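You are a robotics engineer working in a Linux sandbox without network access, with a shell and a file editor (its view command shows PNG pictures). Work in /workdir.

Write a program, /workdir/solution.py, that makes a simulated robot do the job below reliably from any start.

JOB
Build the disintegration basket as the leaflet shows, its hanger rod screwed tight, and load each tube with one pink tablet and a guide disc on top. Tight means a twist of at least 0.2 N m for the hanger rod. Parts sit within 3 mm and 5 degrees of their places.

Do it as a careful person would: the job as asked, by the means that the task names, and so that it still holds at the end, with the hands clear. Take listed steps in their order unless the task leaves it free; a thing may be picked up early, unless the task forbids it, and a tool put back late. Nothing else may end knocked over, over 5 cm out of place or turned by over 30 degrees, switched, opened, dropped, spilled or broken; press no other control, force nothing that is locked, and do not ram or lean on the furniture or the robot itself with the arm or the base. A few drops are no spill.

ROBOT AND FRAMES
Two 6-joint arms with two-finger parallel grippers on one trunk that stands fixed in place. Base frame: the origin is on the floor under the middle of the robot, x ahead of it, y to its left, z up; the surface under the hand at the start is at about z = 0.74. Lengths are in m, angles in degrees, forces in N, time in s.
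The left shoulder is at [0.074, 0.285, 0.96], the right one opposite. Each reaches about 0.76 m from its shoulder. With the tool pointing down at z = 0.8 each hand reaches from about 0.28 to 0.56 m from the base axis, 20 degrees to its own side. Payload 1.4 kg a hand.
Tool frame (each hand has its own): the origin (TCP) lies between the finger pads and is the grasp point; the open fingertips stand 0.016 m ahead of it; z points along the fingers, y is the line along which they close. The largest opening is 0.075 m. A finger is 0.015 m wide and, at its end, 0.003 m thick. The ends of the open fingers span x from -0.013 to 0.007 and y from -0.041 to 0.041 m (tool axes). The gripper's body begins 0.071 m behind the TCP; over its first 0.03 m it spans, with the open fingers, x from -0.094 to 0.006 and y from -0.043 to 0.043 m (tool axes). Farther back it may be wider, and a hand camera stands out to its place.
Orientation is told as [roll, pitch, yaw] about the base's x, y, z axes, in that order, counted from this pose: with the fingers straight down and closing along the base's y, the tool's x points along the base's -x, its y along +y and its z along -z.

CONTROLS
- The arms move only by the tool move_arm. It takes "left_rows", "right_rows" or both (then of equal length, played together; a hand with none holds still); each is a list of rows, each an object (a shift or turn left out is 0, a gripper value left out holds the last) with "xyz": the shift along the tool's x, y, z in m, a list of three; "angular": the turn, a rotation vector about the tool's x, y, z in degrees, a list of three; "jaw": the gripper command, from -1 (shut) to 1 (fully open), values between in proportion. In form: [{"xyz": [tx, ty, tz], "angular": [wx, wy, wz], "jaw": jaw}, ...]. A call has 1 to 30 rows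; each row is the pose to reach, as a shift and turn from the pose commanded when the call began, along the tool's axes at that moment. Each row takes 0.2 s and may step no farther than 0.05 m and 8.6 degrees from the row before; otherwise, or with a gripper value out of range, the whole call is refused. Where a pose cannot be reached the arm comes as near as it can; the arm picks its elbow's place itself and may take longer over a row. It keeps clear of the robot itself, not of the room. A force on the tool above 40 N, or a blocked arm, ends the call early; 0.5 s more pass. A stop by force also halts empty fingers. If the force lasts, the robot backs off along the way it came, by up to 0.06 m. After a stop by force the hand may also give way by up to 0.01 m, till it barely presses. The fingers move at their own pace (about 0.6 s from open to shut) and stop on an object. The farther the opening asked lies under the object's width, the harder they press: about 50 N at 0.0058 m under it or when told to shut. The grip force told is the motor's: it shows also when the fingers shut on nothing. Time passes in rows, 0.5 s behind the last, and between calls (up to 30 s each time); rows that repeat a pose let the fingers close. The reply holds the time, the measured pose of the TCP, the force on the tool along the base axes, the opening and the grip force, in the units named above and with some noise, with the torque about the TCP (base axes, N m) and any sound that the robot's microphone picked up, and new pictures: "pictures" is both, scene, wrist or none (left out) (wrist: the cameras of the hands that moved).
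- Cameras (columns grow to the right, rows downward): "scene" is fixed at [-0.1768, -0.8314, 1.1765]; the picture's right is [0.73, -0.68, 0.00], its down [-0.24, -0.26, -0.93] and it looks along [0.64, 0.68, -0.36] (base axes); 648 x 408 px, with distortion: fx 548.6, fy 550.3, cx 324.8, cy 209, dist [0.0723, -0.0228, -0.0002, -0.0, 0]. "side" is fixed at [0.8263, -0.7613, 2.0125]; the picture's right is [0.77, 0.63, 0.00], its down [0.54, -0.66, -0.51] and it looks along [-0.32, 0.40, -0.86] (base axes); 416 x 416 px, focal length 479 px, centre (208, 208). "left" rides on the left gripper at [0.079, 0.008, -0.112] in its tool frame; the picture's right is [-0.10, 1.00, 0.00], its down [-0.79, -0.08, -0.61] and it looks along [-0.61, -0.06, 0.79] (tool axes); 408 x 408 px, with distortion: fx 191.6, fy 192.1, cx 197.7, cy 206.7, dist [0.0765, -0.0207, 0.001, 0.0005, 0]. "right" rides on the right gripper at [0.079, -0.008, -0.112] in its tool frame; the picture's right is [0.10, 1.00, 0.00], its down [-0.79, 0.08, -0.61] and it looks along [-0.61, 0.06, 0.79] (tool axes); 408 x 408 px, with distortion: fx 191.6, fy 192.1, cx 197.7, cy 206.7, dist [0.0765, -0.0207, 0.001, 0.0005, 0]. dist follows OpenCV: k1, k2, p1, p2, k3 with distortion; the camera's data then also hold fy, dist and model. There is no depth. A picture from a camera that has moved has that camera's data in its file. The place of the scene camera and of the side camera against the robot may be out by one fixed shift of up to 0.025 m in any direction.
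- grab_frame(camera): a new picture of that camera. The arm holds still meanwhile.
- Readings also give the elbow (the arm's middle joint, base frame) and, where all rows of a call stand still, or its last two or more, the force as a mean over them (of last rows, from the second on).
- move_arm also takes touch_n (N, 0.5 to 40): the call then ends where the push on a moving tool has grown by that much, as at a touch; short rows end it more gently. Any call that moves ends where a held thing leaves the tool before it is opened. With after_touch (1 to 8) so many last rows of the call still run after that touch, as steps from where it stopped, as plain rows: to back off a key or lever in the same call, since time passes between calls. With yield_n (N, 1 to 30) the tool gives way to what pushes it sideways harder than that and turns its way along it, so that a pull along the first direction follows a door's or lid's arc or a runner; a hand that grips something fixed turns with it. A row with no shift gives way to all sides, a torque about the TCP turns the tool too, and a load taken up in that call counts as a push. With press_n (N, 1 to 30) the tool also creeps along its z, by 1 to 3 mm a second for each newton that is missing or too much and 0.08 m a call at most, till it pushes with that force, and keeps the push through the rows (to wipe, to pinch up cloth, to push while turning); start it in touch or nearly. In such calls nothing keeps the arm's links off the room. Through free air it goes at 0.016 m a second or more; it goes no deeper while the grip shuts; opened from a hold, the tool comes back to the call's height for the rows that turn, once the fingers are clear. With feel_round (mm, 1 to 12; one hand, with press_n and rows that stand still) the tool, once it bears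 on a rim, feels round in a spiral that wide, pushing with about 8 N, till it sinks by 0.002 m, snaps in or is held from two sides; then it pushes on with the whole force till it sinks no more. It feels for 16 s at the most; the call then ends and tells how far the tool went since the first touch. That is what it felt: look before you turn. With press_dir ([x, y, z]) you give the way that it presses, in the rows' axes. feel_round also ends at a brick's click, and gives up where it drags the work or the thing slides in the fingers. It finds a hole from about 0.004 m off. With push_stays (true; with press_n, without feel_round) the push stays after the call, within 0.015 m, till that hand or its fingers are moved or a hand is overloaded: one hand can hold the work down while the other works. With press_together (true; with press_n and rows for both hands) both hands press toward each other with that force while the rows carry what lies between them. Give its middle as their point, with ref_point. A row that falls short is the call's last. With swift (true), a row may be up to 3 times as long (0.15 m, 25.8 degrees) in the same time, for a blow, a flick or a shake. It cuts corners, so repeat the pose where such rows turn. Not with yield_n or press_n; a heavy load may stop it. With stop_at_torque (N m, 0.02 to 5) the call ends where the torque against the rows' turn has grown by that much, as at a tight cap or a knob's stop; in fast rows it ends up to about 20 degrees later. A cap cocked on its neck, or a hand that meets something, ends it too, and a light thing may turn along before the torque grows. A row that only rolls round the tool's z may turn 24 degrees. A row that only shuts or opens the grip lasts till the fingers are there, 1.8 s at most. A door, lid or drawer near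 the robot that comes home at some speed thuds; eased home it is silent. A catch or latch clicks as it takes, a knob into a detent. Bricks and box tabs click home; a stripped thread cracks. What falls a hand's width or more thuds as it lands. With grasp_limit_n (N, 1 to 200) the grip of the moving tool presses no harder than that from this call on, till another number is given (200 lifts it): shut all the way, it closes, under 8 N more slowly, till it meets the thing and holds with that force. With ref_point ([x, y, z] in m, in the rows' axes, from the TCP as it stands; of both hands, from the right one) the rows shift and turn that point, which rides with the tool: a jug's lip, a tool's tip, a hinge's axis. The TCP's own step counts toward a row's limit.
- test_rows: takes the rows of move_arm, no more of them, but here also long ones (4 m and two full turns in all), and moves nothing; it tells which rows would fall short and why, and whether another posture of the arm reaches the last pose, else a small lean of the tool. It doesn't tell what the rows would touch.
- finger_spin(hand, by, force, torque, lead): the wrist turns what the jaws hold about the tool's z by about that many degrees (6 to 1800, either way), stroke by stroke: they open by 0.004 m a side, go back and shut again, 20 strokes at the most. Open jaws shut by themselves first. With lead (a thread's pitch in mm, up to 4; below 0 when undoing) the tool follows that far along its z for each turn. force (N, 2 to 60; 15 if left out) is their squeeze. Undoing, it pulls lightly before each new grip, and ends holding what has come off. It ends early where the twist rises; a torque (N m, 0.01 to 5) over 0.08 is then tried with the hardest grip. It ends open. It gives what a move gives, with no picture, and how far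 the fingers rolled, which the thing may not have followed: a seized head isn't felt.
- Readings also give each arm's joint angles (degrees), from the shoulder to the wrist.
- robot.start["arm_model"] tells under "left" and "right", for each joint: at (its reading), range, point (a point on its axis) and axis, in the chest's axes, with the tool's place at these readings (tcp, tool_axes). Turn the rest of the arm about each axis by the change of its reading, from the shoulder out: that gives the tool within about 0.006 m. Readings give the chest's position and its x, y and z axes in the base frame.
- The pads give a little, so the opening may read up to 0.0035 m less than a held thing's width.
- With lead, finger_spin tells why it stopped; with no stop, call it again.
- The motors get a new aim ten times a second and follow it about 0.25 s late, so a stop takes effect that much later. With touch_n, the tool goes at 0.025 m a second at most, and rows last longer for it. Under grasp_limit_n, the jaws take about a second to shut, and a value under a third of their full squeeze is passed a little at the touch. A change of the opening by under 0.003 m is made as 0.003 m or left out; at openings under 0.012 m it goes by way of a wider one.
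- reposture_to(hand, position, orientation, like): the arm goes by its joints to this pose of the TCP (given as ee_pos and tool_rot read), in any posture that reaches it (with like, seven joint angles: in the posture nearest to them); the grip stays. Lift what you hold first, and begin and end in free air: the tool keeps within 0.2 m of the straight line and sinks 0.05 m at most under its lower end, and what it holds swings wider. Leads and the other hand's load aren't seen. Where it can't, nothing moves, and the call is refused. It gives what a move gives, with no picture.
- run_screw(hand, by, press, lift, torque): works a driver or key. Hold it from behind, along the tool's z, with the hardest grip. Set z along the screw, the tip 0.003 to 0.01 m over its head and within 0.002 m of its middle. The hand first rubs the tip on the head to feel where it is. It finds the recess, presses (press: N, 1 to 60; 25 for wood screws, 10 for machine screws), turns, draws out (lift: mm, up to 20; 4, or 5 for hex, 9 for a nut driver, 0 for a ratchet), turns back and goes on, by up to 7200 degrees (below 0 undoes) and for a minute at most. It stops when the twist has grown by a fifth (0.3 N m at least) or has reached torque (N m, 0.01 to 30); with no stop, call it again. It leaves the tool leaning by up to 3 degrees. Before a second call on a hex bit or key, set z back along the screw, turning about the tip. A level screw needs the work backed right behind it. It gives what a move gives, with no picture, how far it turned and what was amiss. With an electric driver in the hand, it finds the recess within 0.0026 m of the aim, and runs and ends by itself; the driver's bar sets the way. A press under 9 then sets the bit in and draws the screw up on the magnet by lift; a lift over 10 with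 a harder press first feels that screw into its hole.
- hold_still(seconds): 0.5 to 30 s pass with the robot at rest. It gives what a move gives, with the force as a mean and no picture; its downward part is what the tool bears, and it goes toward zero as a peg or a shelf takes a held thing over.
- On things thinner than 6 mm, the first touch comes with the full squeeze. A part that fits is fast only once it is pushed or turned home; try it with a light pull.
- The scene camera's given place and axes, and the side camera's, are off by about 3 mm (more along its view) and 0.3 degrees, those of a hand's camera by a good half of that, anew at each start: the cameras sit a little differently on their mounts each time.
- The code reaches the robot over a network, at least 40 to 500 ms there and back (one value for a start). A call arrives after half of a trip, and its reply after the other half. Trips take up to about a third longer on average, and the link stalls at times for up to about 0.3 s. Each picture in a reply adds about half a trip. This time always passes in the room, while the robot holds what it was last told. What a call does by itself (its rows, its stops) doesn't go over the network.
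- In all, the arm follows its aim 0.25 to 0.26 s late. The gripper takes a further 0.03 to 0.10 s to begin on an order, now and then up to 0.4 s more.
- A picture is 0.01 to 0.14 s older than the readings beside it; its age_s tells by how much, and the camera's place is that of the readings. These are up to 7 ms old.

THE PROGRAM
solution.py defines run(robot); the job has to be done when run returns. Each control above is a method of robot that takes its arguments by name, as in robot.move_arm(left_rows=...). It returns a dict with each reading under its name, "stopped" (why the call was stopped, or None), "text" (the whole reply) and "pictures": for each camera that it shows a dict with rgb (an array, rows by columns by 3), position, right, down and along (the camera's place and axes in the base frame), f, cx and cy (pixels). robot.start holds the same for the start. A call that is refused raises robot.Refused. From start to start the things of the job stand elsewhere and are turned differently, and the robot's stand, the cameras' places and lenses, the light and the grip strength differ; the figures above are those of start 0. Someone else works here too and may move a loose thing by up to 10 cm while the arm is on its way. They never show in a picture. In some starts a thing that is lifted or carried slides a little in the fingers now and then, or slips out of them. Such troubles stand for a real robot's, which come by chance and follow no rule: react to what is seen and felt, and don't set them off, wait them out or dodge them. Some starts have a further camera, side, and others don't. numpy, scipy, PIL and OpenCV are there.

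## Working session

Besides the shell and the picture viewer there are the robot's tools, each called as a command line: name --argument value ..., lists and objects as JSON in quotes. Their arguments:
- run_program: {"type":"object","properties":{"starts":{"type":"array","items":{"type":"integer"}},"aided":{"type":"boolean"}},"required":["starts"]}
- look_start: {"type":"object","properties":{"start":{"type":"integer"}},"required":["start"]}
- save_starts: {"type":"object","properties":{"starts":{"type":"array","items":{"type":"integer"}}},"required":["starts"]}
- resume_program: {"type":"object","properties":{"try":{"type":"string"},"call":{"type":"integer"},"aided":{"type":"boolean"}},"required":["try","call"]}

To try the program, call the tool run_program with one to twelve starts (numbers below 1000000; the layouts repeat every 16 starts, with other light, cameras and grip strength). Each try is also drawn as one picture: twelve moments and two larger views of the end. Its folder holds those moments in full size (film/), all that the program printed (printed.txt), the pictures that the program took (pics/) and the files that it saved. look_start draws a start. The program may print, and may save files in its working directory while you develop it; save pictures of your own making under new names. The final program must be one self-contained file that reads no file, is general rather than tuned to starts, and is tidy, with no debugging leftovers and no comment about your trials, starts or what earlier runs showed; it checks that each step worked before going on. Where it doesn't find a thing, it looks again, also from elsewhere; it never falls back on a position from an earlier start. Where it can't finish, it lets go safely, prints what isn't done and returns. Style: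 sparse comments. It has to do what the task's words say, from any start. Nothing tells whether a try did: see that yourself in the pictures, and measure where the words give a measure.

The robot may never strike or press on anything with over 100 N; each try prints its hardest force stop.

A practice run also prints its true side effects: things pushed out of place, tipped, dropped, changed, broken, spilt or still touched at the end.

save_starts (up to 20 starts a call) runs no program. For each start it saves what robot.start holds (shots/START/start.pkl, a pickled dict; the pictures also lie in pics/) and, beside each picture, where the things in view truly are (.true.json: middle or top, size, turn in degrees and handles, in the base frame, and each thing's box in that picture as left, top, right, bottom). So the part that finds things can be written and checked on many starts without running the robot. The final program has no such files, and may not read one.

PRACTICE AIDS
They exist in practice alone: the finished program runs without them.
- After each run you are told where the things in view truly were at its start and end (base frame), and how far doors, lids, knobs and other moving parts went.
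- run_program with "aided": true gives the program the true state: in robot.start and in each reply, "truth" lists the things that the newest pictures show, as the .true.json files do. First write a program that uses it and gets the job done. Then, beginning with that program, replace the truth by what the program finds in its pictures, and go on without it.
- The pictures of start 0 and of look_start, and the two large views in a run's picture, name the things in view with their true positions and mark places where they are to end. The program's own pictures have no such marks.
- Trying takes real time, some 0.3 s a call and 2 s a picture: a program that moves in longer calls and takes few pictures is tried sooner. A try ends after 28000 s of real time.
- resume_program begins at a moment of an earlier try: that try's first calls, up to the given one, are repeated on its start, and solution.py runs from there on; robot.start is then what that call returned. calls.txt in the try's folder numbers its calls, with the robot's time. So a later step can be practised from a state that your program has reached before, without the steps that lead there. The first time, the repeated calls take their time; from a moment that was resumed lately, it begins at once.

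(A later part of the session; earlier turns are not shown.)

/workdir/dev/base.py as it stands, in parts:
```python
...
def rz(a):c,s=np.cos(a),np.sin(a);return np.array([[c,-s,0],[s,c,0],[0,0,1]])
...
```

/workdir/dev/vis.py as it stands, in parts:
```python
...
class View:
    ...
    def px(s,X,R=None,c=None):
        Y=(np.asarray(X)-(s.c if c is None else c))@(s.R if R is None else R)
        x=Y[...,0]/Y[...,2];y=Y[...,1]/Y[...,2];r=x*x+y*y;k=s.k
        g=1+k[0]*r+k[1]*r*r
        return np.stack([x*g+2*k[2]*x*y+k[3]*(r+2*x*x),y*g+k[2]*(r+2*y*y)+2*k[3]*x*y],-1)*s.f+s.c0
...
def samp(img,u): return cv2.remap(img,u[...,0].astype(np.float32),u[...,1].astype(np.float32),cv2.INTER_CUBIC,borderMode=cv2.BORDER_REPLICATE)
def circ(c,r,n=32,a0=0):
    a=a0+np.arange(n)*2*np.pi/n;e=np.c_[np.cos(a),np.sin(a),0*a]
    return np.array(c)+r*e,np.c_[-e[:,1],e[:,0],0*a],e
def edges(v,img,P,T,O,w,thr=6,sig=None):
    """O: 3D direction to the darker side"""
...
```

View /workdir/v/a.png

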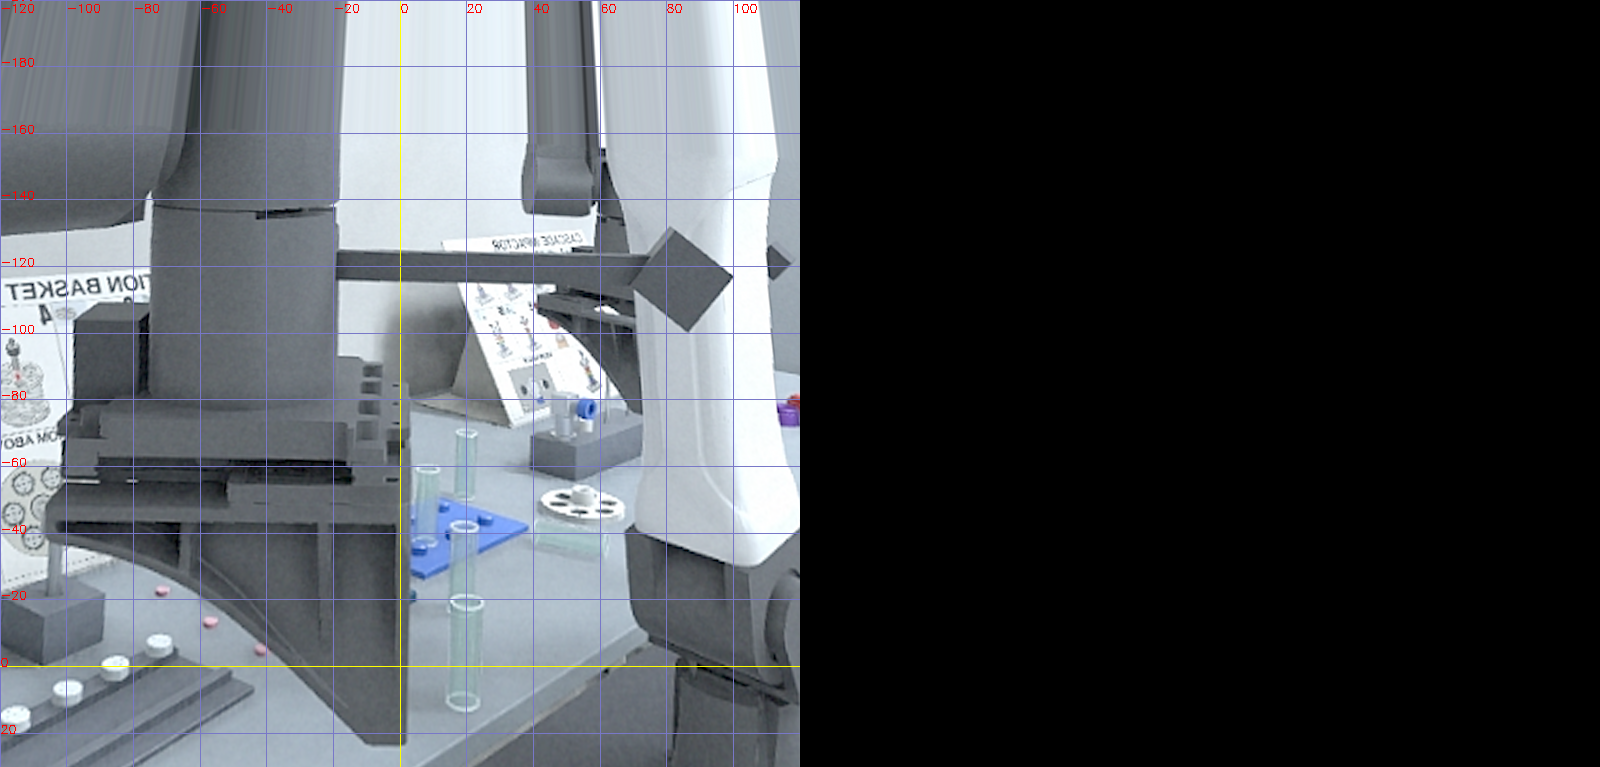

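```bash
cd /workdir; ls; ls dev runs; cat dev/base.py; cat dev/vis.py
```

```text
dev
err0.py
fite.py
fitk.py
fitp.py
fitp2.py
maps.py
mont.py
pics
runs
shots
solution.py
start0
t.py
up.py
v
dev:
base.py
e1.py
e2.py
e3.py
e4.py
vis.py

runs:
002_start0
003_start0
004_start0
005_start0
import numpy as np, pickle, os, time
from scipy.spatial.transform import Rotation as Ro
R0=np.diag([-1.,1,-1])
def rpy(a): return Ro.from_euler('xyz',a,degrees=True).as_matrix()@R0
def torpy(R): return Ro.from_matrix(R@R0).as_euler('xyz',degrees=True)
np.set_printoptions(precision=4,suppress=True,linewidth=200)
class Bot:
    def __init__(s,robot):
        s.r=robot; s.last=robot.start; s.log=[]
        s.cmd={h:[np.array(s.last[h+'_ee_pos']),rpy(s.last[h+'_tool_rot'])] for h in('left','right')}
    def pose(s,h): return np.array(s.last[h+'_ee_pos']),rpy(s.last[h+'_tool_rot'])
    def rec(s,rep,tag,**kw):
        s.last=rep
        s.log.append(dict(tag=tag,rep={k:v for k,v in rep.items()},cmd={h:(c[0].copy(),c[1].copy()) for h,c in s.cmd.items()},**kw))
        return rep
    def go(s,h,p,R,jaw=None,step=0.04,astep=7.5,hold=1,tag='',**kw):
        p0,Rc=s.cmd[h]; p=np.array(p,float)
        d=Rc.T@(p-p0); w=Ro.from_matrix(Rc.T@R).as_rotvec(degrees=True)
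        n=max(1,int(np.ceil(max(np.linalg.norm(d)/step,np.linalg.norm(w)/astep))))
        if n+hold>30:
            f=25/n
            s.go(h,p0+(p-p0)*f,Rc@Ro.from_rotvec(w*f,degrees=True).as_matrix(),jaw,step,astep,0,tag)
            return s.go(h,p,R,jaw,step,astep,hold,tag,**kw)
        rows=[{'xyz':list(map(float,d*min(1,k/n))),'angular':list(map(float,w*min(1,k/n)))} for k in range(1,n+1+hold)]
        if jaw is not None:
            for r in rows: r['jaw']=float(jaw)
        s.cmd[h]=[p,R]
        rep=s.rec(s.r.move_arm(**{h+'_rows':rows},**kw),tag,hand=h)
        q,Q=s.pose(h)
        print(tag,h,'t',rep['time'],'cmd',p,'err',(q-p)*1000,'rot',Ro.from_matrix(Q@R.T).as_rotvec(degrees=True).round(2),'F',rep[h+'_wrist_force'],'w',rep[h+'_width'],'J',rep[h+'_joint angles'],rep['stopped'] or '')
        return rep
    def save(s): pickle.dump(s.log,open('log.pkl','wb'))
def rz(a):c,s=np.cos(a),np.sin(a);return np.array([[c,-s,0],[s,c,0],[0,0,1]])
def ry(a):c,s=np.cos(a),np.sin(a);return np.array([[c,0,s],[0,1,0],[-s,0,c]])
def rx(a):c,s=np.cos(a),np.sin(a);return np.array([[1,0,0],[0,c,-s],[0,s,c]])
L2,L3,A3,L4,TX,TZ=.264,.2523,-.24,.0742,.044,.1664
LIM=np.radians([[-148,-88,2,-88,-88,-118],[148,118,175,88,88,118]])
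def root(h): return np.array([.06,.3 if h=='left' else -.3,.96])
def fk(h,q):
    R=rz(q[0]);p=root(h)+R@[.02,0,0]
    R=R@ry(q[1]);p=p+R@[0,0,L2]
    R=R@ry(q[2]+A3);p=p+R@[0,0,L3]
    R=R@ry(q[3]-A3);p=p+R@[0,0,L4]
    R=R@rx(q[4])@rz(q[5])
    return p+R@[TX,0,TZ],R
def ik(h,p,R):
    w=p-R@[TX,0,TZ]-root(h)
    q0=np.arctan2(w[1],w[0]);M=rz(-q0)@R
    a=np.arctan2(M[0,2],M[2,2])
    if a<-.5:a+=2*np.pi
    N=ry(-a)@M
    q4=np.arctan2(-N[1,2],N[2,2]);q5=np.arctan2(-N[0,1],N[0,0])
    r=np.hypot(w[0],w[1])-.02-L4*np.sin(a);z=w[2]-L4*np.cos(a)
    c=(r*r+z*z-L2*L2-L3*L3)/(2*L2*L3)
    if abs(c)>1:return None
    e=np.arccos(c);q1=np.arctan2(r,z)-np.arctan2(L3*np.sin(e),L2+L3*np.cos(e))
    q2=e-A3
    return np.array([q0,q1,q2,a-q1-q2,q4,q5])
def ok(h,p,R,m=2):
    q=ik(h,np.array(p),R)
    return q is not None and (q>LIM[0]+np.radians(m)).all() and (q<LIM[1]-np.radians(m)).all()
import cv2
from scipy.optimize import least_squares
class View:
    def __init__(s,pic):
        s.rgb=pic['rgb'].astype(np.float32); s.grey=s.rgb.mean(2)
        s.f=np.array([pic['f'],pic.get('fy',pic['f'])]); s.c0=np.array([pic['cx'],pic['cy']])
        s.k=np.array(pic.get('dist',np.zeros(5)),float)
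        s.R=Ro.from_matrix(np.array([pic['right'],pic['down'],pic['along']]).T).as_matrix(); s.c=np.array(pic['position'],float)
        s.R0,s.cr=s.R.copy(),s.c.copy()
    def px(s,X,R=None,c=None):
        Y=(np.asarray(X)-(s.c if c is None else c))@(s.R if R is None else R)
        x=Y[...,0]/Y[...,2];y=Y[...,1]/Y[...,2];r=x*x+y*y;k=s.k
        g=1+k[0]*r+k[1]*r*r
        return np.stack([x*g+2*k[2]*x*y+k[3]*(r+2*x*x),y*g+k[2]*(r+2*y*y)+2*k[3]*x*y],-1)*s.f+s.c0
    def ray(s,u):
        K=np.array([[s.f[0],0,s.c0[0]],[0,s.f[1],s.c0[1]],[0,0,1]])
        n=cv2.undistortPoints(np.array(u,float).reshape(-1,1,2),K,s.k)[:,0]
        return np.c_[n,np.ones(len(n))]@s.R.T
    def on(s,u,z):
        d=s.ray(u);return s.c+d*((z-s.c[2])/d[:,2])[:,None]
def samp(img,u): return cv2.remap(img,u[...,0].astype(np.float32),u[...,1].astype(np.float32),cv2.INTER_CUBIC,borderMode=cv2.BORDER_REPLICATE)
def circ(c,r,n=32,a0=0):
    a=a0+np.arange(n)*2*np.pi/n;e=np.c_[np.cos(a),np.sin(a),0*a]
    return np.array(c)+r*e,np.c_[-e[:,1],e[:,0],0*a],e
def edges(v,img,P,T,O,w,thr=6,sig=None):
    """O: 3D direction to the darker side"""
    u=v.px(P);t=v.px(P+T*1e-4)-u;t/=np.linalg.norm(t,axis=1)[:,None]
    n=np.c_[-t[:,1],t[:,0]];n*=np.sign(((v.px(P+O*1e-4)-u)*n).sum(1))[:,None]
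    s=np.arange(-w-1,w+1.01,.5)
    pr=sum(samp(img,u[:,None]+n[:,None]*s[None,:,None]+t[:,None]*k) for k in(-.7,0,.7))/3
    g=pr[:,:-2]-pr[:,2:];s=s[1:-1]
    pk=np.zeros_like(g);pk[:,1:-1]=g[:,1:-1]*((g[:,1:-1]>=g[:,:-2])&(g[:,1:-1]>g[:,2:]))
    i=(pk*np.exp(-.5*(s/(sig or w))**2)).argmax(1).clip(1,len(s)-2);a=np.arange(len(u))
    l,m,r=g[a,i-1],g[a,i],g[a,i+1]
    d=s[i]+.25*(l-r)/np.minimum(l-2*m+r,-1e-6)
    H,W=img.shape
    good=(pk[a,i]>thr)&(u[:,0]>3)&(u[:,0]<W-4)&(u[:,1]>3)&(u[:,1]<H-4)
    return u+n*d[:,None],n,good,m
```

```bash
cd /workdir; cat dev/e4.py; cat fitp2.py; cat fite.py; cat maps.py
```

```text
def run(robot):
    b=Bot(robot)
    def jgo(h,p,R,**kw):
        assert ok(h,p,R),(p,torpy(R))
        q0=ik(h,*b.cmd[h]);q1=ik(h,np.array(p),R);n=int(np.abs(q1-q0).max()/.3)+1
        for k in range(1,n): b.go(h,*fk(h,q0+(q1-q0)*k/n),hold=0)
        return b.go(h,p,R,**kw)
    sc=robot.start['pictures']['scene'];al,dn,rt=sc['along'],sc['down'],sc['right']
    P=sc['position']+al*.36+dn*.03
    z=np.array([0,0,-1.]);f=np.cross(rt,z);f*=np.sign(f@al)
    for nm,x in(('side',-rt),('front',f),('back',-f),('side2',rt)):
        R=np.c_[x,np.cross(z,x),z]
        for jaw in(-.3,):
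            if ok('right',P,R): jgo('right',P,R,jaw=jaw,pictures='both',tag=nm,hold=3)
    for jaw in(1,.5,0,-.5,-1):
        jgo('left',[.36,.32,.84],rpy([0,0,0]),jaw=jaw,hold=4,pictures='wrist',tag='jaw')
    P=np.array([.497,.285,0])
    for dx,dy,z,a in[(0,0,.86,[0,-10,0]),(0.01,0,.80,[0,-5,0]),(0.03,0,.79,[0,-20,0]),(0.02,0,.80,[0,-45,0]),(0,0,.83,[0,-10,-60]),(0,0.02,.80,[0,-10,70]),(0,0,.80,[0,-35,-25])]:
        jgo('left',P+[dx,dy,z],rpy(a),jaw=1,pictures='wrist',tag='top')
    b.save()
exec(open('fitp.py').read().split("if __name__")[0])
V=[]
for i,R,c in pickle.load(open('v/init.pkl','rb')):
    v=View(L[i]['rep']['pictures']['right']);v.R,v.c,v.i=R,c,i;V.append(v)
D.update(sd=.0655,sz=-.0143)
keys=['rn','rf','zf','Ro','th','sd','sz','sr','bias']
for it in range(4):
    for v in V: refine(v,D,[2,1.5])
    def f(x):
        E=dict(D);E.update(zip(keys,x[:len(keys)]));o=[]
        for k,v in enumerate(V):
            cam,u,n,g,K=v.obs;P=model(E,cam)[0]
            o.append(((v.px(P,*pose(v,x[len(keys)+6*k:][:6]))-u)*n).sum(1)[g]+E['bias'])
        return np.concatenate(o)
    r=least_squares(f,np.r_[[D[k] for k in keys],np.zeros(6*len(V))],loss='cauchy',f_scale=.2,x_scale='jac',max_nfev=15)
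    D.update(zip(keys,r.x))
    for k,v in enumerate(V): v.R,v.c=pose(v,r.x[len(keys)+6*k:][:6])
    K=np.concatenate([v.obs[4][v.obs[3]] for v in V])
    print({k:round(float(x)*1000,2) for k,x in D.items()},[np.median(abs(r.fun[K==k])).round(3) for k in range(5)])
out=[(v.i,v.R,v.c,v.R0,v.cr) for v in V]
v0=V[-1]
for i,l in enumerate(L):
    if l['tag'][0]=='j':
        v=View(l['rep']['pictures']['right']);A=v0.R@v0.R0.T;v.R=A@v.R;v.c=v0.c+A@(v.c-v0.cr)
        refine(v,D,[4,2,1.5,1.5]);out.append((i,v.R,v.c,v.R0,v.cr))
pickle.dump((D,out),open('v/poses.pkl','wb'))
for i,R,c,R0_,cr in out[:12]+out[12::6]:
    print(i,L[i]['tag'],Ro.from_matrix(R@R0_.T).as_rotvec(degrees=True).round(2),((cr-c)*1000).round(1),L[i]['rep']['right_joint angles'])
exec(open('dev/base.py').read());exec(open('dev/vis.py').read())
np.set_printoptions(precision=2,suppress=True,linewidth=200)
L=pickle.load(open('runs/003_start0/log.pkl','rb'))
D,out=pickle.load(open('v/poses.pkl','rb'))
CP,CR=np.array([.0793,-.0082,-.1116]),Ro.from_euler('ZYX',[84.41,-.03,-37.72],degrees=True).as_matrix()
Q=[]
for i,R,c,Rr,cr in out:
    T=Rr@CR.T;Q.append(ik('right',cr-T@CP,T))
Q=np.array(Q)
def res(x,idx):
    o=[]
    for k in idx:
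        i,R,c,Rr,cr=out[k]
        p,T=fk('right',Q[k]+np.r_[0,x[:5]])
        Rw=rz(x[8])@R;cw=rz(x[8])@c*(1+x[9])+x[5:8]
        o.append(np.r_[(T.T@(cw-p)-CP-x[10:13])*1000,Ro.from_matrix(T.T@Rw@CR.T).as_rotvec(degrees=True)*3])
    return np.array(o)
r=least_squares(lambda x:np.r_[res(x,range(12)).ravel(),x[10:13]/.002],np.r_[np.zeros(5),.55,-.1,.76,0,0,0,0,0])
x=r.x;print(np.degrees(x[:5]),x[5:8]*1000,np.degrees(x[8]),x[9]*100,x[10:]*1000);print(res(x,range(12)))
# per-joint hidden error in the small steps
for k in range(12,len(out)):
    i,R,c,Rr,cr=out[k]
    Rw=rz(x[8])@R;cw=rz(x[8])@c*(1+x[9])+x[5:8];T=Rw@CR.T
    q=ik('right',cw-T@(CP+x[10:13]),T);j=int(L[i]['tag'][1])
    if j in(0,1,3,4):print(L[i]['tag'],np.degrees(Q[k][j]).round(2),np.degrees(q-Q[k]-np.r_[0,x[:5]]),res(x,[k])[0][:3])
exec(open('dev/base.py').read());exec(open('dev/vis.py').read())
import json
def truecam(s,cam):
    d=pickle.load(open(f'shots/{s}/start.pkl','rb'));v=View(d['pictures'][cam])
    T=[t for t in json.load(open(f'shots/{s}/pics/000_{cam}.true.json'))['things'] if 'box' in t and t['tilt'] in(0,180)]
    def res(x):
        R=Ro.from_rotvec(x[:3]).as_matrix()@v.R0;c=v.cr+x[3:];out=[]
        for t in T:
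            r=t['size'][0]/2;h=t['size'][2]/2
            X=np.vstack([circ([0,0,z],r,24)[0] for z in(-h,h)])+t['centre'];u=v.px(X,R,c)
            out+=list(np.r_[u.min(0),u.max(0)]+np.array([.5,.5,.5,.5])*0-np.array(t['box']))
        return np.r_[out,x[3:]/0.02,x[:3]/(.005 if cam in('scene','side') else .1)]
    r=least_squares(res,np.zeros(6),loss='cauchy');v.R=Ro.from_rotvec(r.x[:3]).as_matrix()@v.R0;v.c=v.cr+r.x[3:]
    return v
if __name__=='__main__':
  ims=[]
  for s in range(16):
    v=truecam(s,'side')
    X,Y=np.meshgrid(np.arange(.9,.1,-.0025),np.arange(.65,-.65,-.0025),indexing='ij')
    im=samp(v.rgb,v.px(np.stack([X,Y,X*0+.76],-1))).clip(0,255).astype(np.uint8)
    w=lambda x,y:(int((.65-y)/.0025),int((.9-x)/.0025))
    for y in(.3,-.3):
        for r in(.46,.6): cv2.circle(im,w(.06,y),int(r/.0025),(255,255,0) if r<.5 else (255,0,0),1)
    cv2.putText(im,str(s),(5,20),0,.7,(255,255,0),2);ims.append(im)
  cv2.imwrite('v/a.png',np.vstack([np.hstack(ims[k*4:k*4+4]) for k in range(4)])[...,::-1])
```

```bash
cd /workdir; cat fitp.py; cat mont.py up.py; ls runs/005_start0/pics; python -c "
import pickle
L=pickle.load(open('runs/005_start0/log.pkl','rb'))
for i,l in enumerate(L):
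    if l['rep'].get('pictures'): print(i,l['tag'],list(l['rep']['pictures']))
print(L[-1]['rep'].keys()); print(L[-1]['rep']['text'])
"
```

```text
exec(open('dev/base.py').read());exec(open('dev/vis.py').read())
L=pickle.load(open('runs/003_start0/log.pkl','rb'))
Z=.77
def coarse(v):
    g=np.arange(-.12,.12,.0015);X,Y=np.meshgrid(g,g)
    im=samp(v.grey,v.px(np.stack([X+.55,Y-.11,X*0+Z],-1)))
    best=(-1,)
    for sc in(.9,1,1.1):
      t=np.arange(-38,39)*.0015/sc;x,y=np.meshgrid(t,t)
      for a in np.radians(np.arange(0,60,6)):
        T=(np.hypot(x,y)<.05)*1.
        for k in range(6):T[np.hypot(x-.032*np.cos(a+k*np.pi/3),y-.032*np.sin(a+k*np.pi/3))<.0137]=0
        m=cv2.matchTemplate(im,T.astype(np.float32),cv2.TM_CCOEFF_NORMED);_,s,_,(i,j)=cv2.minMaxLoc(m)
        if s>best[0]:best=(s,g[i+38]+.55,g[j+38]-.11,a,sc)
    return best
D=dict(Rh=.032,rn=.014,rf=.0135,zf=-.0005,Ro=.05,th=.008,sd=.064,sz=-.02,sr=.004,bias=0.)
def model(D,cam):
    P=[];T=[];O=[];K=[]
    for k in range(6):
        a=np.pi/2+k*np.pi/3;c=np.array([np.cos(a),np.sin(a),0])*D['Rh']
        p,t,e=circ(c,1,24);far=e@(cam-c)<0
        p=c+e*np.where(far,D['rf'],D['rn'])[:,None];p[:,2]=np.where(far,D['zf'],0)
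        P+=[p];T+=[t];O+=[-e];K+=[far*1]
    p,t,e=circ([0,0,0],D['Ro'],72);near=((cam-p)*e).sum(1)>0;p[near,2]=-D['th']
    P+=[p];T+=[t];O+=[e];K+=[2+near]
    for sx in(-1,1):
        for sy in(-1,1):
            p,t,e=circ([sx*D['sd'],sy*D['sd'],D['sz']],D['sr'],10);P+=[p];T+=[t];O+=[e];K+=[np.full(10,4)]
    return [np.concatenate(a) for a in(P,T,O,K)]
def pose(v,x): return Ro.from_rotvec(x[:3]).as_matrix()@v.R,v.c+x[3:]
def refine(v,D,ws,kinds=(0,1,2,3,4)):
    for w in ws:
        P,T,O,K=model(D,v.c);cam=v.c.copy()
        u,n,g,m=edges(v,v.grey,P,T,O,w);g&=np.isin(K,kinds)
        f=lambda x:np.r_[((v.px(P,*pose(v,x))-u)*n).sum(1)[g]+D['bias'],x[:3]/.1]
        r=least_squares(f,np.zeros(6),loss='cauchy',f_scale=max(.25,w/8),x_scale=[1,1,1,.1,.1,.1])
        v.R,v.c=pose(v,r.x)
    v.obs=(cam,u,n,g,K)
    return r.fun[:-3],K[g]
if __name__=='__main__':
  V=[]
  for i,l in enumerate(L):
    if 'right' not in l['rep']['pictures'] or l['tag'][0] not in 'ps' or i in(6,7): continue
    v=View(l['rep']['pictures']['right']);s,x,y,a,sc=coarse(v)
    a=(a-np.pi/2+np.pi/6)%(np.pi/3)-np.pi/6
    v.R=rz(-a)@v.R;v.c=rz(-a)@(v.c-[x,y,Z])/sc;v.i=i
    r,K=refine(v,D,[4,3,2,2],(0,1,2,3));print(i,round(s,2),x,y,np.degrees(a),sc,np.median(abs(r)));V.append(v)
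  # screws from the picture
  D.update(sd=.066,sz=-.02)
  ims=[]
  for v in V[:6]:
    g=np.arange(-.09,.09,.0003);X,Y=np.meshgrid(g,g)
    ims.append(samp(v.rgb,v.px(np.stack([X,-Y,X*0-.02],-1))))
  cv2.imwrite('v/a.png',np.vstack([np.hstack(ims[:3]),np.hstack(ims[3:])])[...,::-1].astype(np.uint8))
  pickle.dump([(v.i,v.R,v.c) for v in V],open('v/init.pkl','wb'))
  # triangulate screws
  obs=[]
  for v in V:
    r=v.rgb;m=((r[...,0]>.62*r[...,2])&(v.grey>60)).astype(np.uint8);n,lab,st,ce=cv2.connectedComponentsWithStats(m)
    for sx in(-1,1):
      for sy in(-1,1):
        u=v.px([sx*.066,sy*.066,-.02]);k=np.linalg.norm(ce-u,axis=1).argmin()
        if np.linalg.norm(ce[k]-u)<12 and 10<st[k,4]<300: obs.append((v,sx,sy,ce[k]))
  f=lambda x:np.concatenate([v.px([sx*x[0],sy*x[1],x[2]])-u for v,sx,sy,u in obs])
  r=least_squares(f,[.066,.066,-.02],loss='cauchy');print(len(obs),r.x,np.median(abs(r.fun)))
import sys
from PIL import Image, ImageDraw
# mont.py dst scale cols crop(l,t,r,b|-) files...
dst,s,cols,crop=sys.argv[1],float(sys.argv[2]),int(sys.argv[3]),sys.argv[4]
ims=[]
for f in sys.argv[5:]:
    im=Image.open(f).convert('RGB')
    if crop!='-': im=im.crop(tuple(map(int,crop.split(','))))
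    im=im.resize((int(im.width*s),int(im.height*s)),Image.BICUBIC)
    ImageDraw.Draw(im).text((3,3),f.split('/')[-1],fill=(255,255,0))
    ims.append(im)
w=max(i.width for i in ims);h=max(i.height for i in ims)
W=Image.new('RGB',(w*cols,h*((len(ims)+cols-1)//cols)))
for k,im in enumerate(ims): W.paste(im,((k%cols)*w,(k//cols)*h))
W.save(dst)
import sys
from PIL import Image
# up.py src dst scale [l t r b]
src,dst,s=sys.argv[1],sys.argv[2],float(sys.argv[3])
im=Image.open(src).convert('RGB')
if len(sys.argv)>4: im=im.crop(tuple(int(a) for a in sys.argv[4:8]))
im.resize((int(im.width*s),int(im.height*s)),Image.BICUBIC).save(dst)
000_left.json
000_left.png
000_right.json
000_right.png
000_scene.json
000_scene.png
000_side.json
000_side.png
007_right.json
007_right.png
007_scene.json
007_scene.png
010_left.json
010_left.png
011_left.json
011_left.png
013_left.json
013_left.png
014_left.json
014_left.png
015_left.json
015_left.png
018_left.json
018_left.png
019_left.json
019_left.png
021_left.json
021_left.png
025_left.json
025_left.png
031_left.json
031_left.png
041_left.json
041_left.png
048_left.json
048_left.png
5 side ['scene', 'right']
8 jaw ['left']
9 jaw ['left']
10 jaw ['left']
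11 jaw ['left']
12 jaw ['left']
14 top ['left']
15 top ['left']
17 top ['left']
20 top ['left']
25 top ['left']
33 top ['left']
39 top ['left']
dict_keys(['stopped', 'text', 'time', 'left_ee_pos', 'left_tool_rot', 'left_wrist_force', 'left_torque', 'left_width', 'left_finger_force', 'left_joint angles', 'left_elbow', 'right_ee_pos', 'right_tool_rot', 'right_wrist_force', 'right_torque', 'right_width', 'right_finger_force', 'right_joint angles', 'right_elbow', "left joints allow a turn about the tool's z of", 'chest position', 'chest axes', 'pictures'])
time: 51.1
left_ee_pos: [0.4957, 0.2858, 0.7978]
left_tool_rot: [-0.4, -34.5, -24.5]
left_wrist_force: [-0.5, -0.6, -0.4]
left_torque: [-0.01, 0.02, 0.01]
left_width: 0.075
left_finger_force: 0.0
left_joint angles: [-1.6, 30.5, 0.0, 114.1, 3.9, 75.1, -22.0]
left_elbow: [0.2141, 0.3041, 1.1881]
right_ee_pos: [0.0455, -0.5926, 1.0189]
right_tool_rot: [-0.2, -0.4, -43.1]
right_wrist_force: [0.0, 0.9, -0.6]
right_torque: [-0.01, 0.04, -0.02]
right_width: 0.0262
right_finger_force: 0.0
right_joint angles: [-86.9, 11.5, 0.0, 83.0, 85.2, 89.9, -43.8]
right_elbow: [0.0639, -0.373, 1.2189]
left joints allow a turn about the tool's z of: [90.0, -140.0]
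chest position: [0.0001, 0.0002, 0.9602]
chest axes: [[1.0, 0.0, 0.0], [0.0, 1.0, 0.0], [0.0, 0.0, 1.0]]
```

View /workdir/start0/pics/000_scene.png

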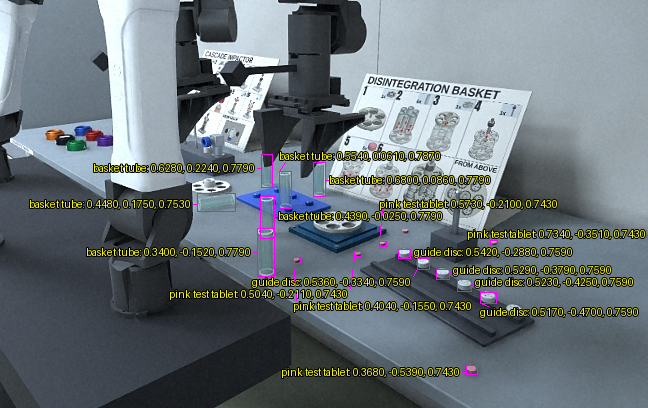

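```bash
cd /workdir; P=runs/005_start0/pics; python mont.py v/a.png 2 3 60,0,340,230 $P/018_left.png $P/019_left.png $P/021_left.png $P/025_left.png $P/031_left.png $P/041_left.png $P/048_left.png $P/010_left.png $P/015_left.png
```

```text
(no output)
```

View /workdir/v/a.png

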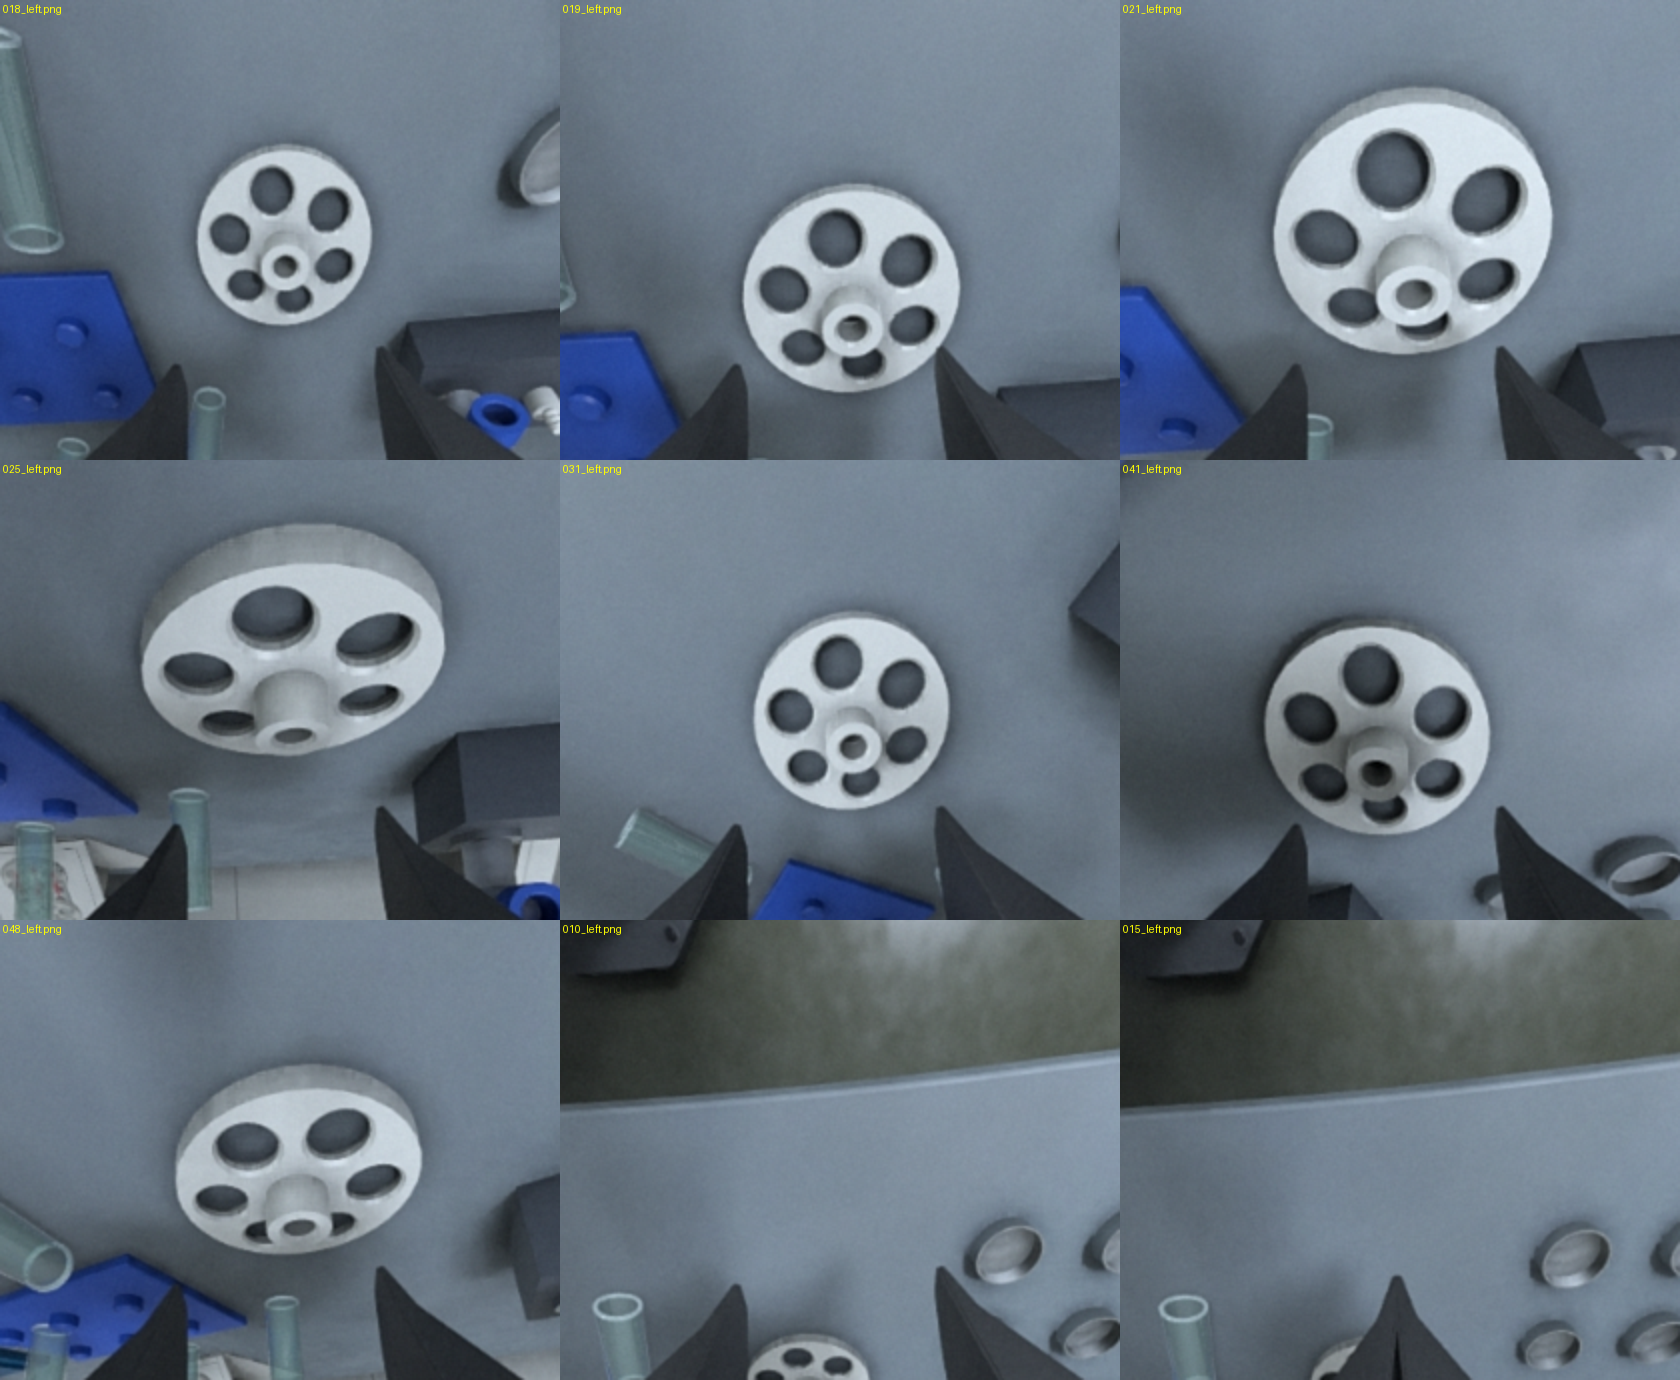

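```bash
cd /workdir; cat > fitt.py <<'E'
exec(open('dev/base.py').read());exec(open('dev/vis.py').read())
L=pickle.load(open('runs/005_start0/log.pkl','rb'))
Z=.752
def coarse(v):
    g=np.arange(-.12,.12,.0015);X,Y=np.meshgrid(g,g)
    im=samp(v.grey,v.px(np.stack([X+.497,Y+.285,X*0+Z],-1)))
    best=(-1,)
    for sc in(.85,.9,.95,1,1.05,1.1,1.15):
      t=np.arange(-38,39)*.0015/sc;x,y=np.meshgrid(t,t)
      for a in np.radians(np.arange(0,60,4)):
        T=(np.hypot(x,y)<.048)*1.
        for k in range(6):T[np.hypot(x-.031*np.cos(a+k*np.pi/3),y-.031*np.sin(a+k*np.pi/3))<.011]=0
        m=cv2.matchTemplate(im,T.astype(np.float32),cv2.TM_CCOEFF_NORMED);_,s,_,(i,j)=cv2.minMaxLoc(m)
        if s>best[0]:best=(s,g[i+38]+.497,g[j+38]+.285,a,sc)
    return best
D=dict(Rh=.031,rn=.0115,rf=.011,zf=-.003,Ro=.048,th=.011,hr=.011,hz=.018,br=.005,bias=0.)
def model(D,cam):
    P=[];T=[];O=[];K=[]
    for k in range(6):
        a=k*np.pi/3;c=np.array([np.cos(a),np.sin(a),0])*D['Rh']
        p,t,e=circ(c,1,24);far=e@(cam-c)<0
        p=c+e*np.where(far,D['rf'],D['rn'])[:,None];p[:,2]=np.where(far,D['zf'],0)
        P+=[p];T+=[t];O+=[-e];K+=[far*1]
    p,t,e=circ([0,0,0],D['Ro'],72);near=((cam-p)*e).sum(1)>0
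    P+=[p];T+=[t];O+=[e];K+=[2+near]
    p,t,e=circ([0,0,-D['th']],D['Ro'],72);near=((cam-p)*e).sum(1)>0.03
    P+=[p];T+=[t];O+=[e];K+=[np.where(near,4,-1)]
    p,t,e=circ([0,0,D['hz']],D['hr'],24);near=((cam-p)*e).sum(1)>0
    P+=[p];T+=[t];O+=[e];K+=[np.where(near,5,-1)]
    p,t,e=circ([0,0,D['hz']],D['br'],16)
    P+=[p];T+=[t];O+=[-e];K+=[np.full(16,6)]
    return [np.concatenate(a) for a in(P,T,O,K)]
def pose(v,x): return Ro.from_rotvec(x[:3]).as_matrix()@v.R,v.c+x[3:]
def refine(v,D,ws,kinds=(0,1,2,3,4,5,6)):
    for w in ws:
        P,T,O,K=model(D,v.c);cam=v.c.copy()
        u,n,g,m=edges(v,v.grey,P,T,O,w,4);g&=np.isin(K,kinds)
        f=lambda x:np.r_[((v.px(P,*pose(v,x))-u)*n).sum(1)[g]+D['bias'],x[:3]/.1]
        r=least_squares(f,np.zeros(6),loss='cauchy',f_scale=max(.25,w/8),x_scale=[1,1,1,.1,.1,.1])
        v.R,v.c=pose(v,r.x)
    v.obs=(cam,u,n,g,K)
    return r.fun[:-3],K[g]
V=[]
for i,l in enumerate(L):
    if l['tag']!='top' or not l['rep'].get('pictures'):continue
    v=View(l['rep']['pictures']['left']);s,x,y,a,sc=coarse(v)
    v.R=rz(-a)@v.R;v.c=rz(-a)@(v.c-[x,y,Z])/sc;v.i=i
    r,K=refine(v,D,[4,3,2,2],(0,1,2,3));print(i,round(s,2),x,y,np.degrees(a),sc,np.median(abs(r)));V.append(v)
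keys=['rn','rf','zf','Ro','th','hr','hz','br','bias']
for it in range(6):
    for v in V: refine(v,D,[4,3] if it<2 else [2,1.5])
    def f(x):
        E=dict(D);E.update(zip(keys,x[:len(keys)]));o=[]
        for k,v in enumerate(V):
            cam,u,n,g,K=v.obs;P=model(E,cam)[0]
            o.append(((v.px(P,*pose(v,x[len(keys)+6*k:][:6]))-u)*n).sum(1)[g]+E['bias'])
        return np.concatenate(o)
    r=least_squares(f,np.r_[[D[k] for k in keys],np.zeros(6*len(V))],loss='cauchy',f_scale=.3,x_scale='jac',max_nfev=15)
    D.update(zip(keys,r.x))
    for k,v in enumerate(V): v.R,v.c=pose(v,r.x[len(keys)+6*k:][:6])
    K=np.concatenate([v.obs[4][v.obs[3]] for v in V])
    print({k:round(float(x)*1000,2) for k,x in D.items()},[float(np.median(abs(r.fun[K==k])).round(2)) for k in range(7)])
ims=[]
for v in V[1:]:
    P,T,O,K=model(D,v.c);u=v.px(P[K>=0]);c=u.mean(0).astype(int)
    im=cv2.resize(v.rgb[c[1]-70:c[1]+70,c[0]-80:c[0]+80] if c[1]>70 else v.rgb[:140,c[0]-80:c[0]+80],None,fx=4,fy=4,interpolation=cv2.INTER_CUBIC).clip(0,255).astype(np.uint8).copy()
    for p in u: cv2.circle(im,tuple(((p-[c[0]-80,max(c[1]-70,0)]+.5)*4-.5).round().astype(int)),1,(255,0,0),-1)
    ims.append(im)
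cv2.imwrite('v/a.png',np.vstack([np.hstack(ims[:3]),np.hstack(ims[3:6])])[...,::-1])
E
python fitt.py
```

```text
14 0.82 0.4970000000000001 0.2925000000000001 8.0 0.95 0.12317654069072854
15 0.8 0.4985000000000001 0.2940000000000001 8.0 0.95 0.18010108926132665
17 0.78 0.4985000000000001 0.2940000000000001 8.0 0.95 0.35409651416901944
20 0.73 0.4910000000000001 0.2955000000000001 8.0 0.9 0.5157152731390389
25 0.81 0.5015000000000001 0.2955000000000001 8.0 0.95 0.14120292745258592
33 0.56 0.4985000000000001 0.2895000000000001 8.0 0.95 0.193211610219034
39 0.73 0.4940000000000001 0.2985000000000001 8.0 0.9 0.41222718031723055
{'Rh': 31.0, 'rn': 11.5, 'rf': 11.0, 'zf': -3.0, 'Ro': 48.0, 'th': 11.0, 'hr': 11.0, 'hz': 18.0, 'br': 5.0, 'bias': 0.0} [0.46, 0.32, 0.1, 0.16, 1.21, 2.67, 1.0]
{'Rh': 31.0, 'rn': 11.5, 'rf': 11.0, 'zf': -3.0, 'Ro': 48.0, 'th': 11.0, 'hr': 11.0, 'hz': 18.0, 'br': 5.0, 'bias': 0.0} [0.47, 0.32, 0.1, 0.16, 1.19, 2.68, 0.98]
{'Rh': 31.0, 'rn': 11.5, 'rf': 11.0, 'zf': -3.0, 'Ro': 48.0, 'th': 11.0, 'hr': 11.0, 'hz': 18.0, 'br': 5.0, 'bias': 0.0} [0.42, 0.31, 0.08, 0.16, 0.73, 1.17, 0.72]
{'Rh': 31.0, 'rn': 11.5, 'rf': 11.0, 'zf': -3.0, 'Ro': 48.0, 'th': 11.0, 'hr': 11.0, 'hz': 18.0, 'br': 5.0, 'bias': 0.0} [0.42, 0.31, 0.07, 0.15, 0.72, 1.17, 0.68]
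{'Rh': 31.0, 'rn': 11.5, 'rf': 11.0, 'zf': -3.0, 'Ro': 48.0, 'th': 11.0, 'hr': 11.0, 'hz': 18.0, 'br': 5.0, 'bias': 0.0} [0.43, 0.31, 0.08, 0.15, 0.72, 1.17, 0.69]
{'Rh': 31.0, 'rn': 11.5, 'rf': 11.0, 'zf': -3.0, 'Ro': 48.0, 'th': 11.0, 'hr': 11.0, 'hz': 18.0, 'br': 5.0, 'bias': 0.0} [0.42, 0.31, 0.07, 0.15, 0.72, 1.17, 0.69]
```

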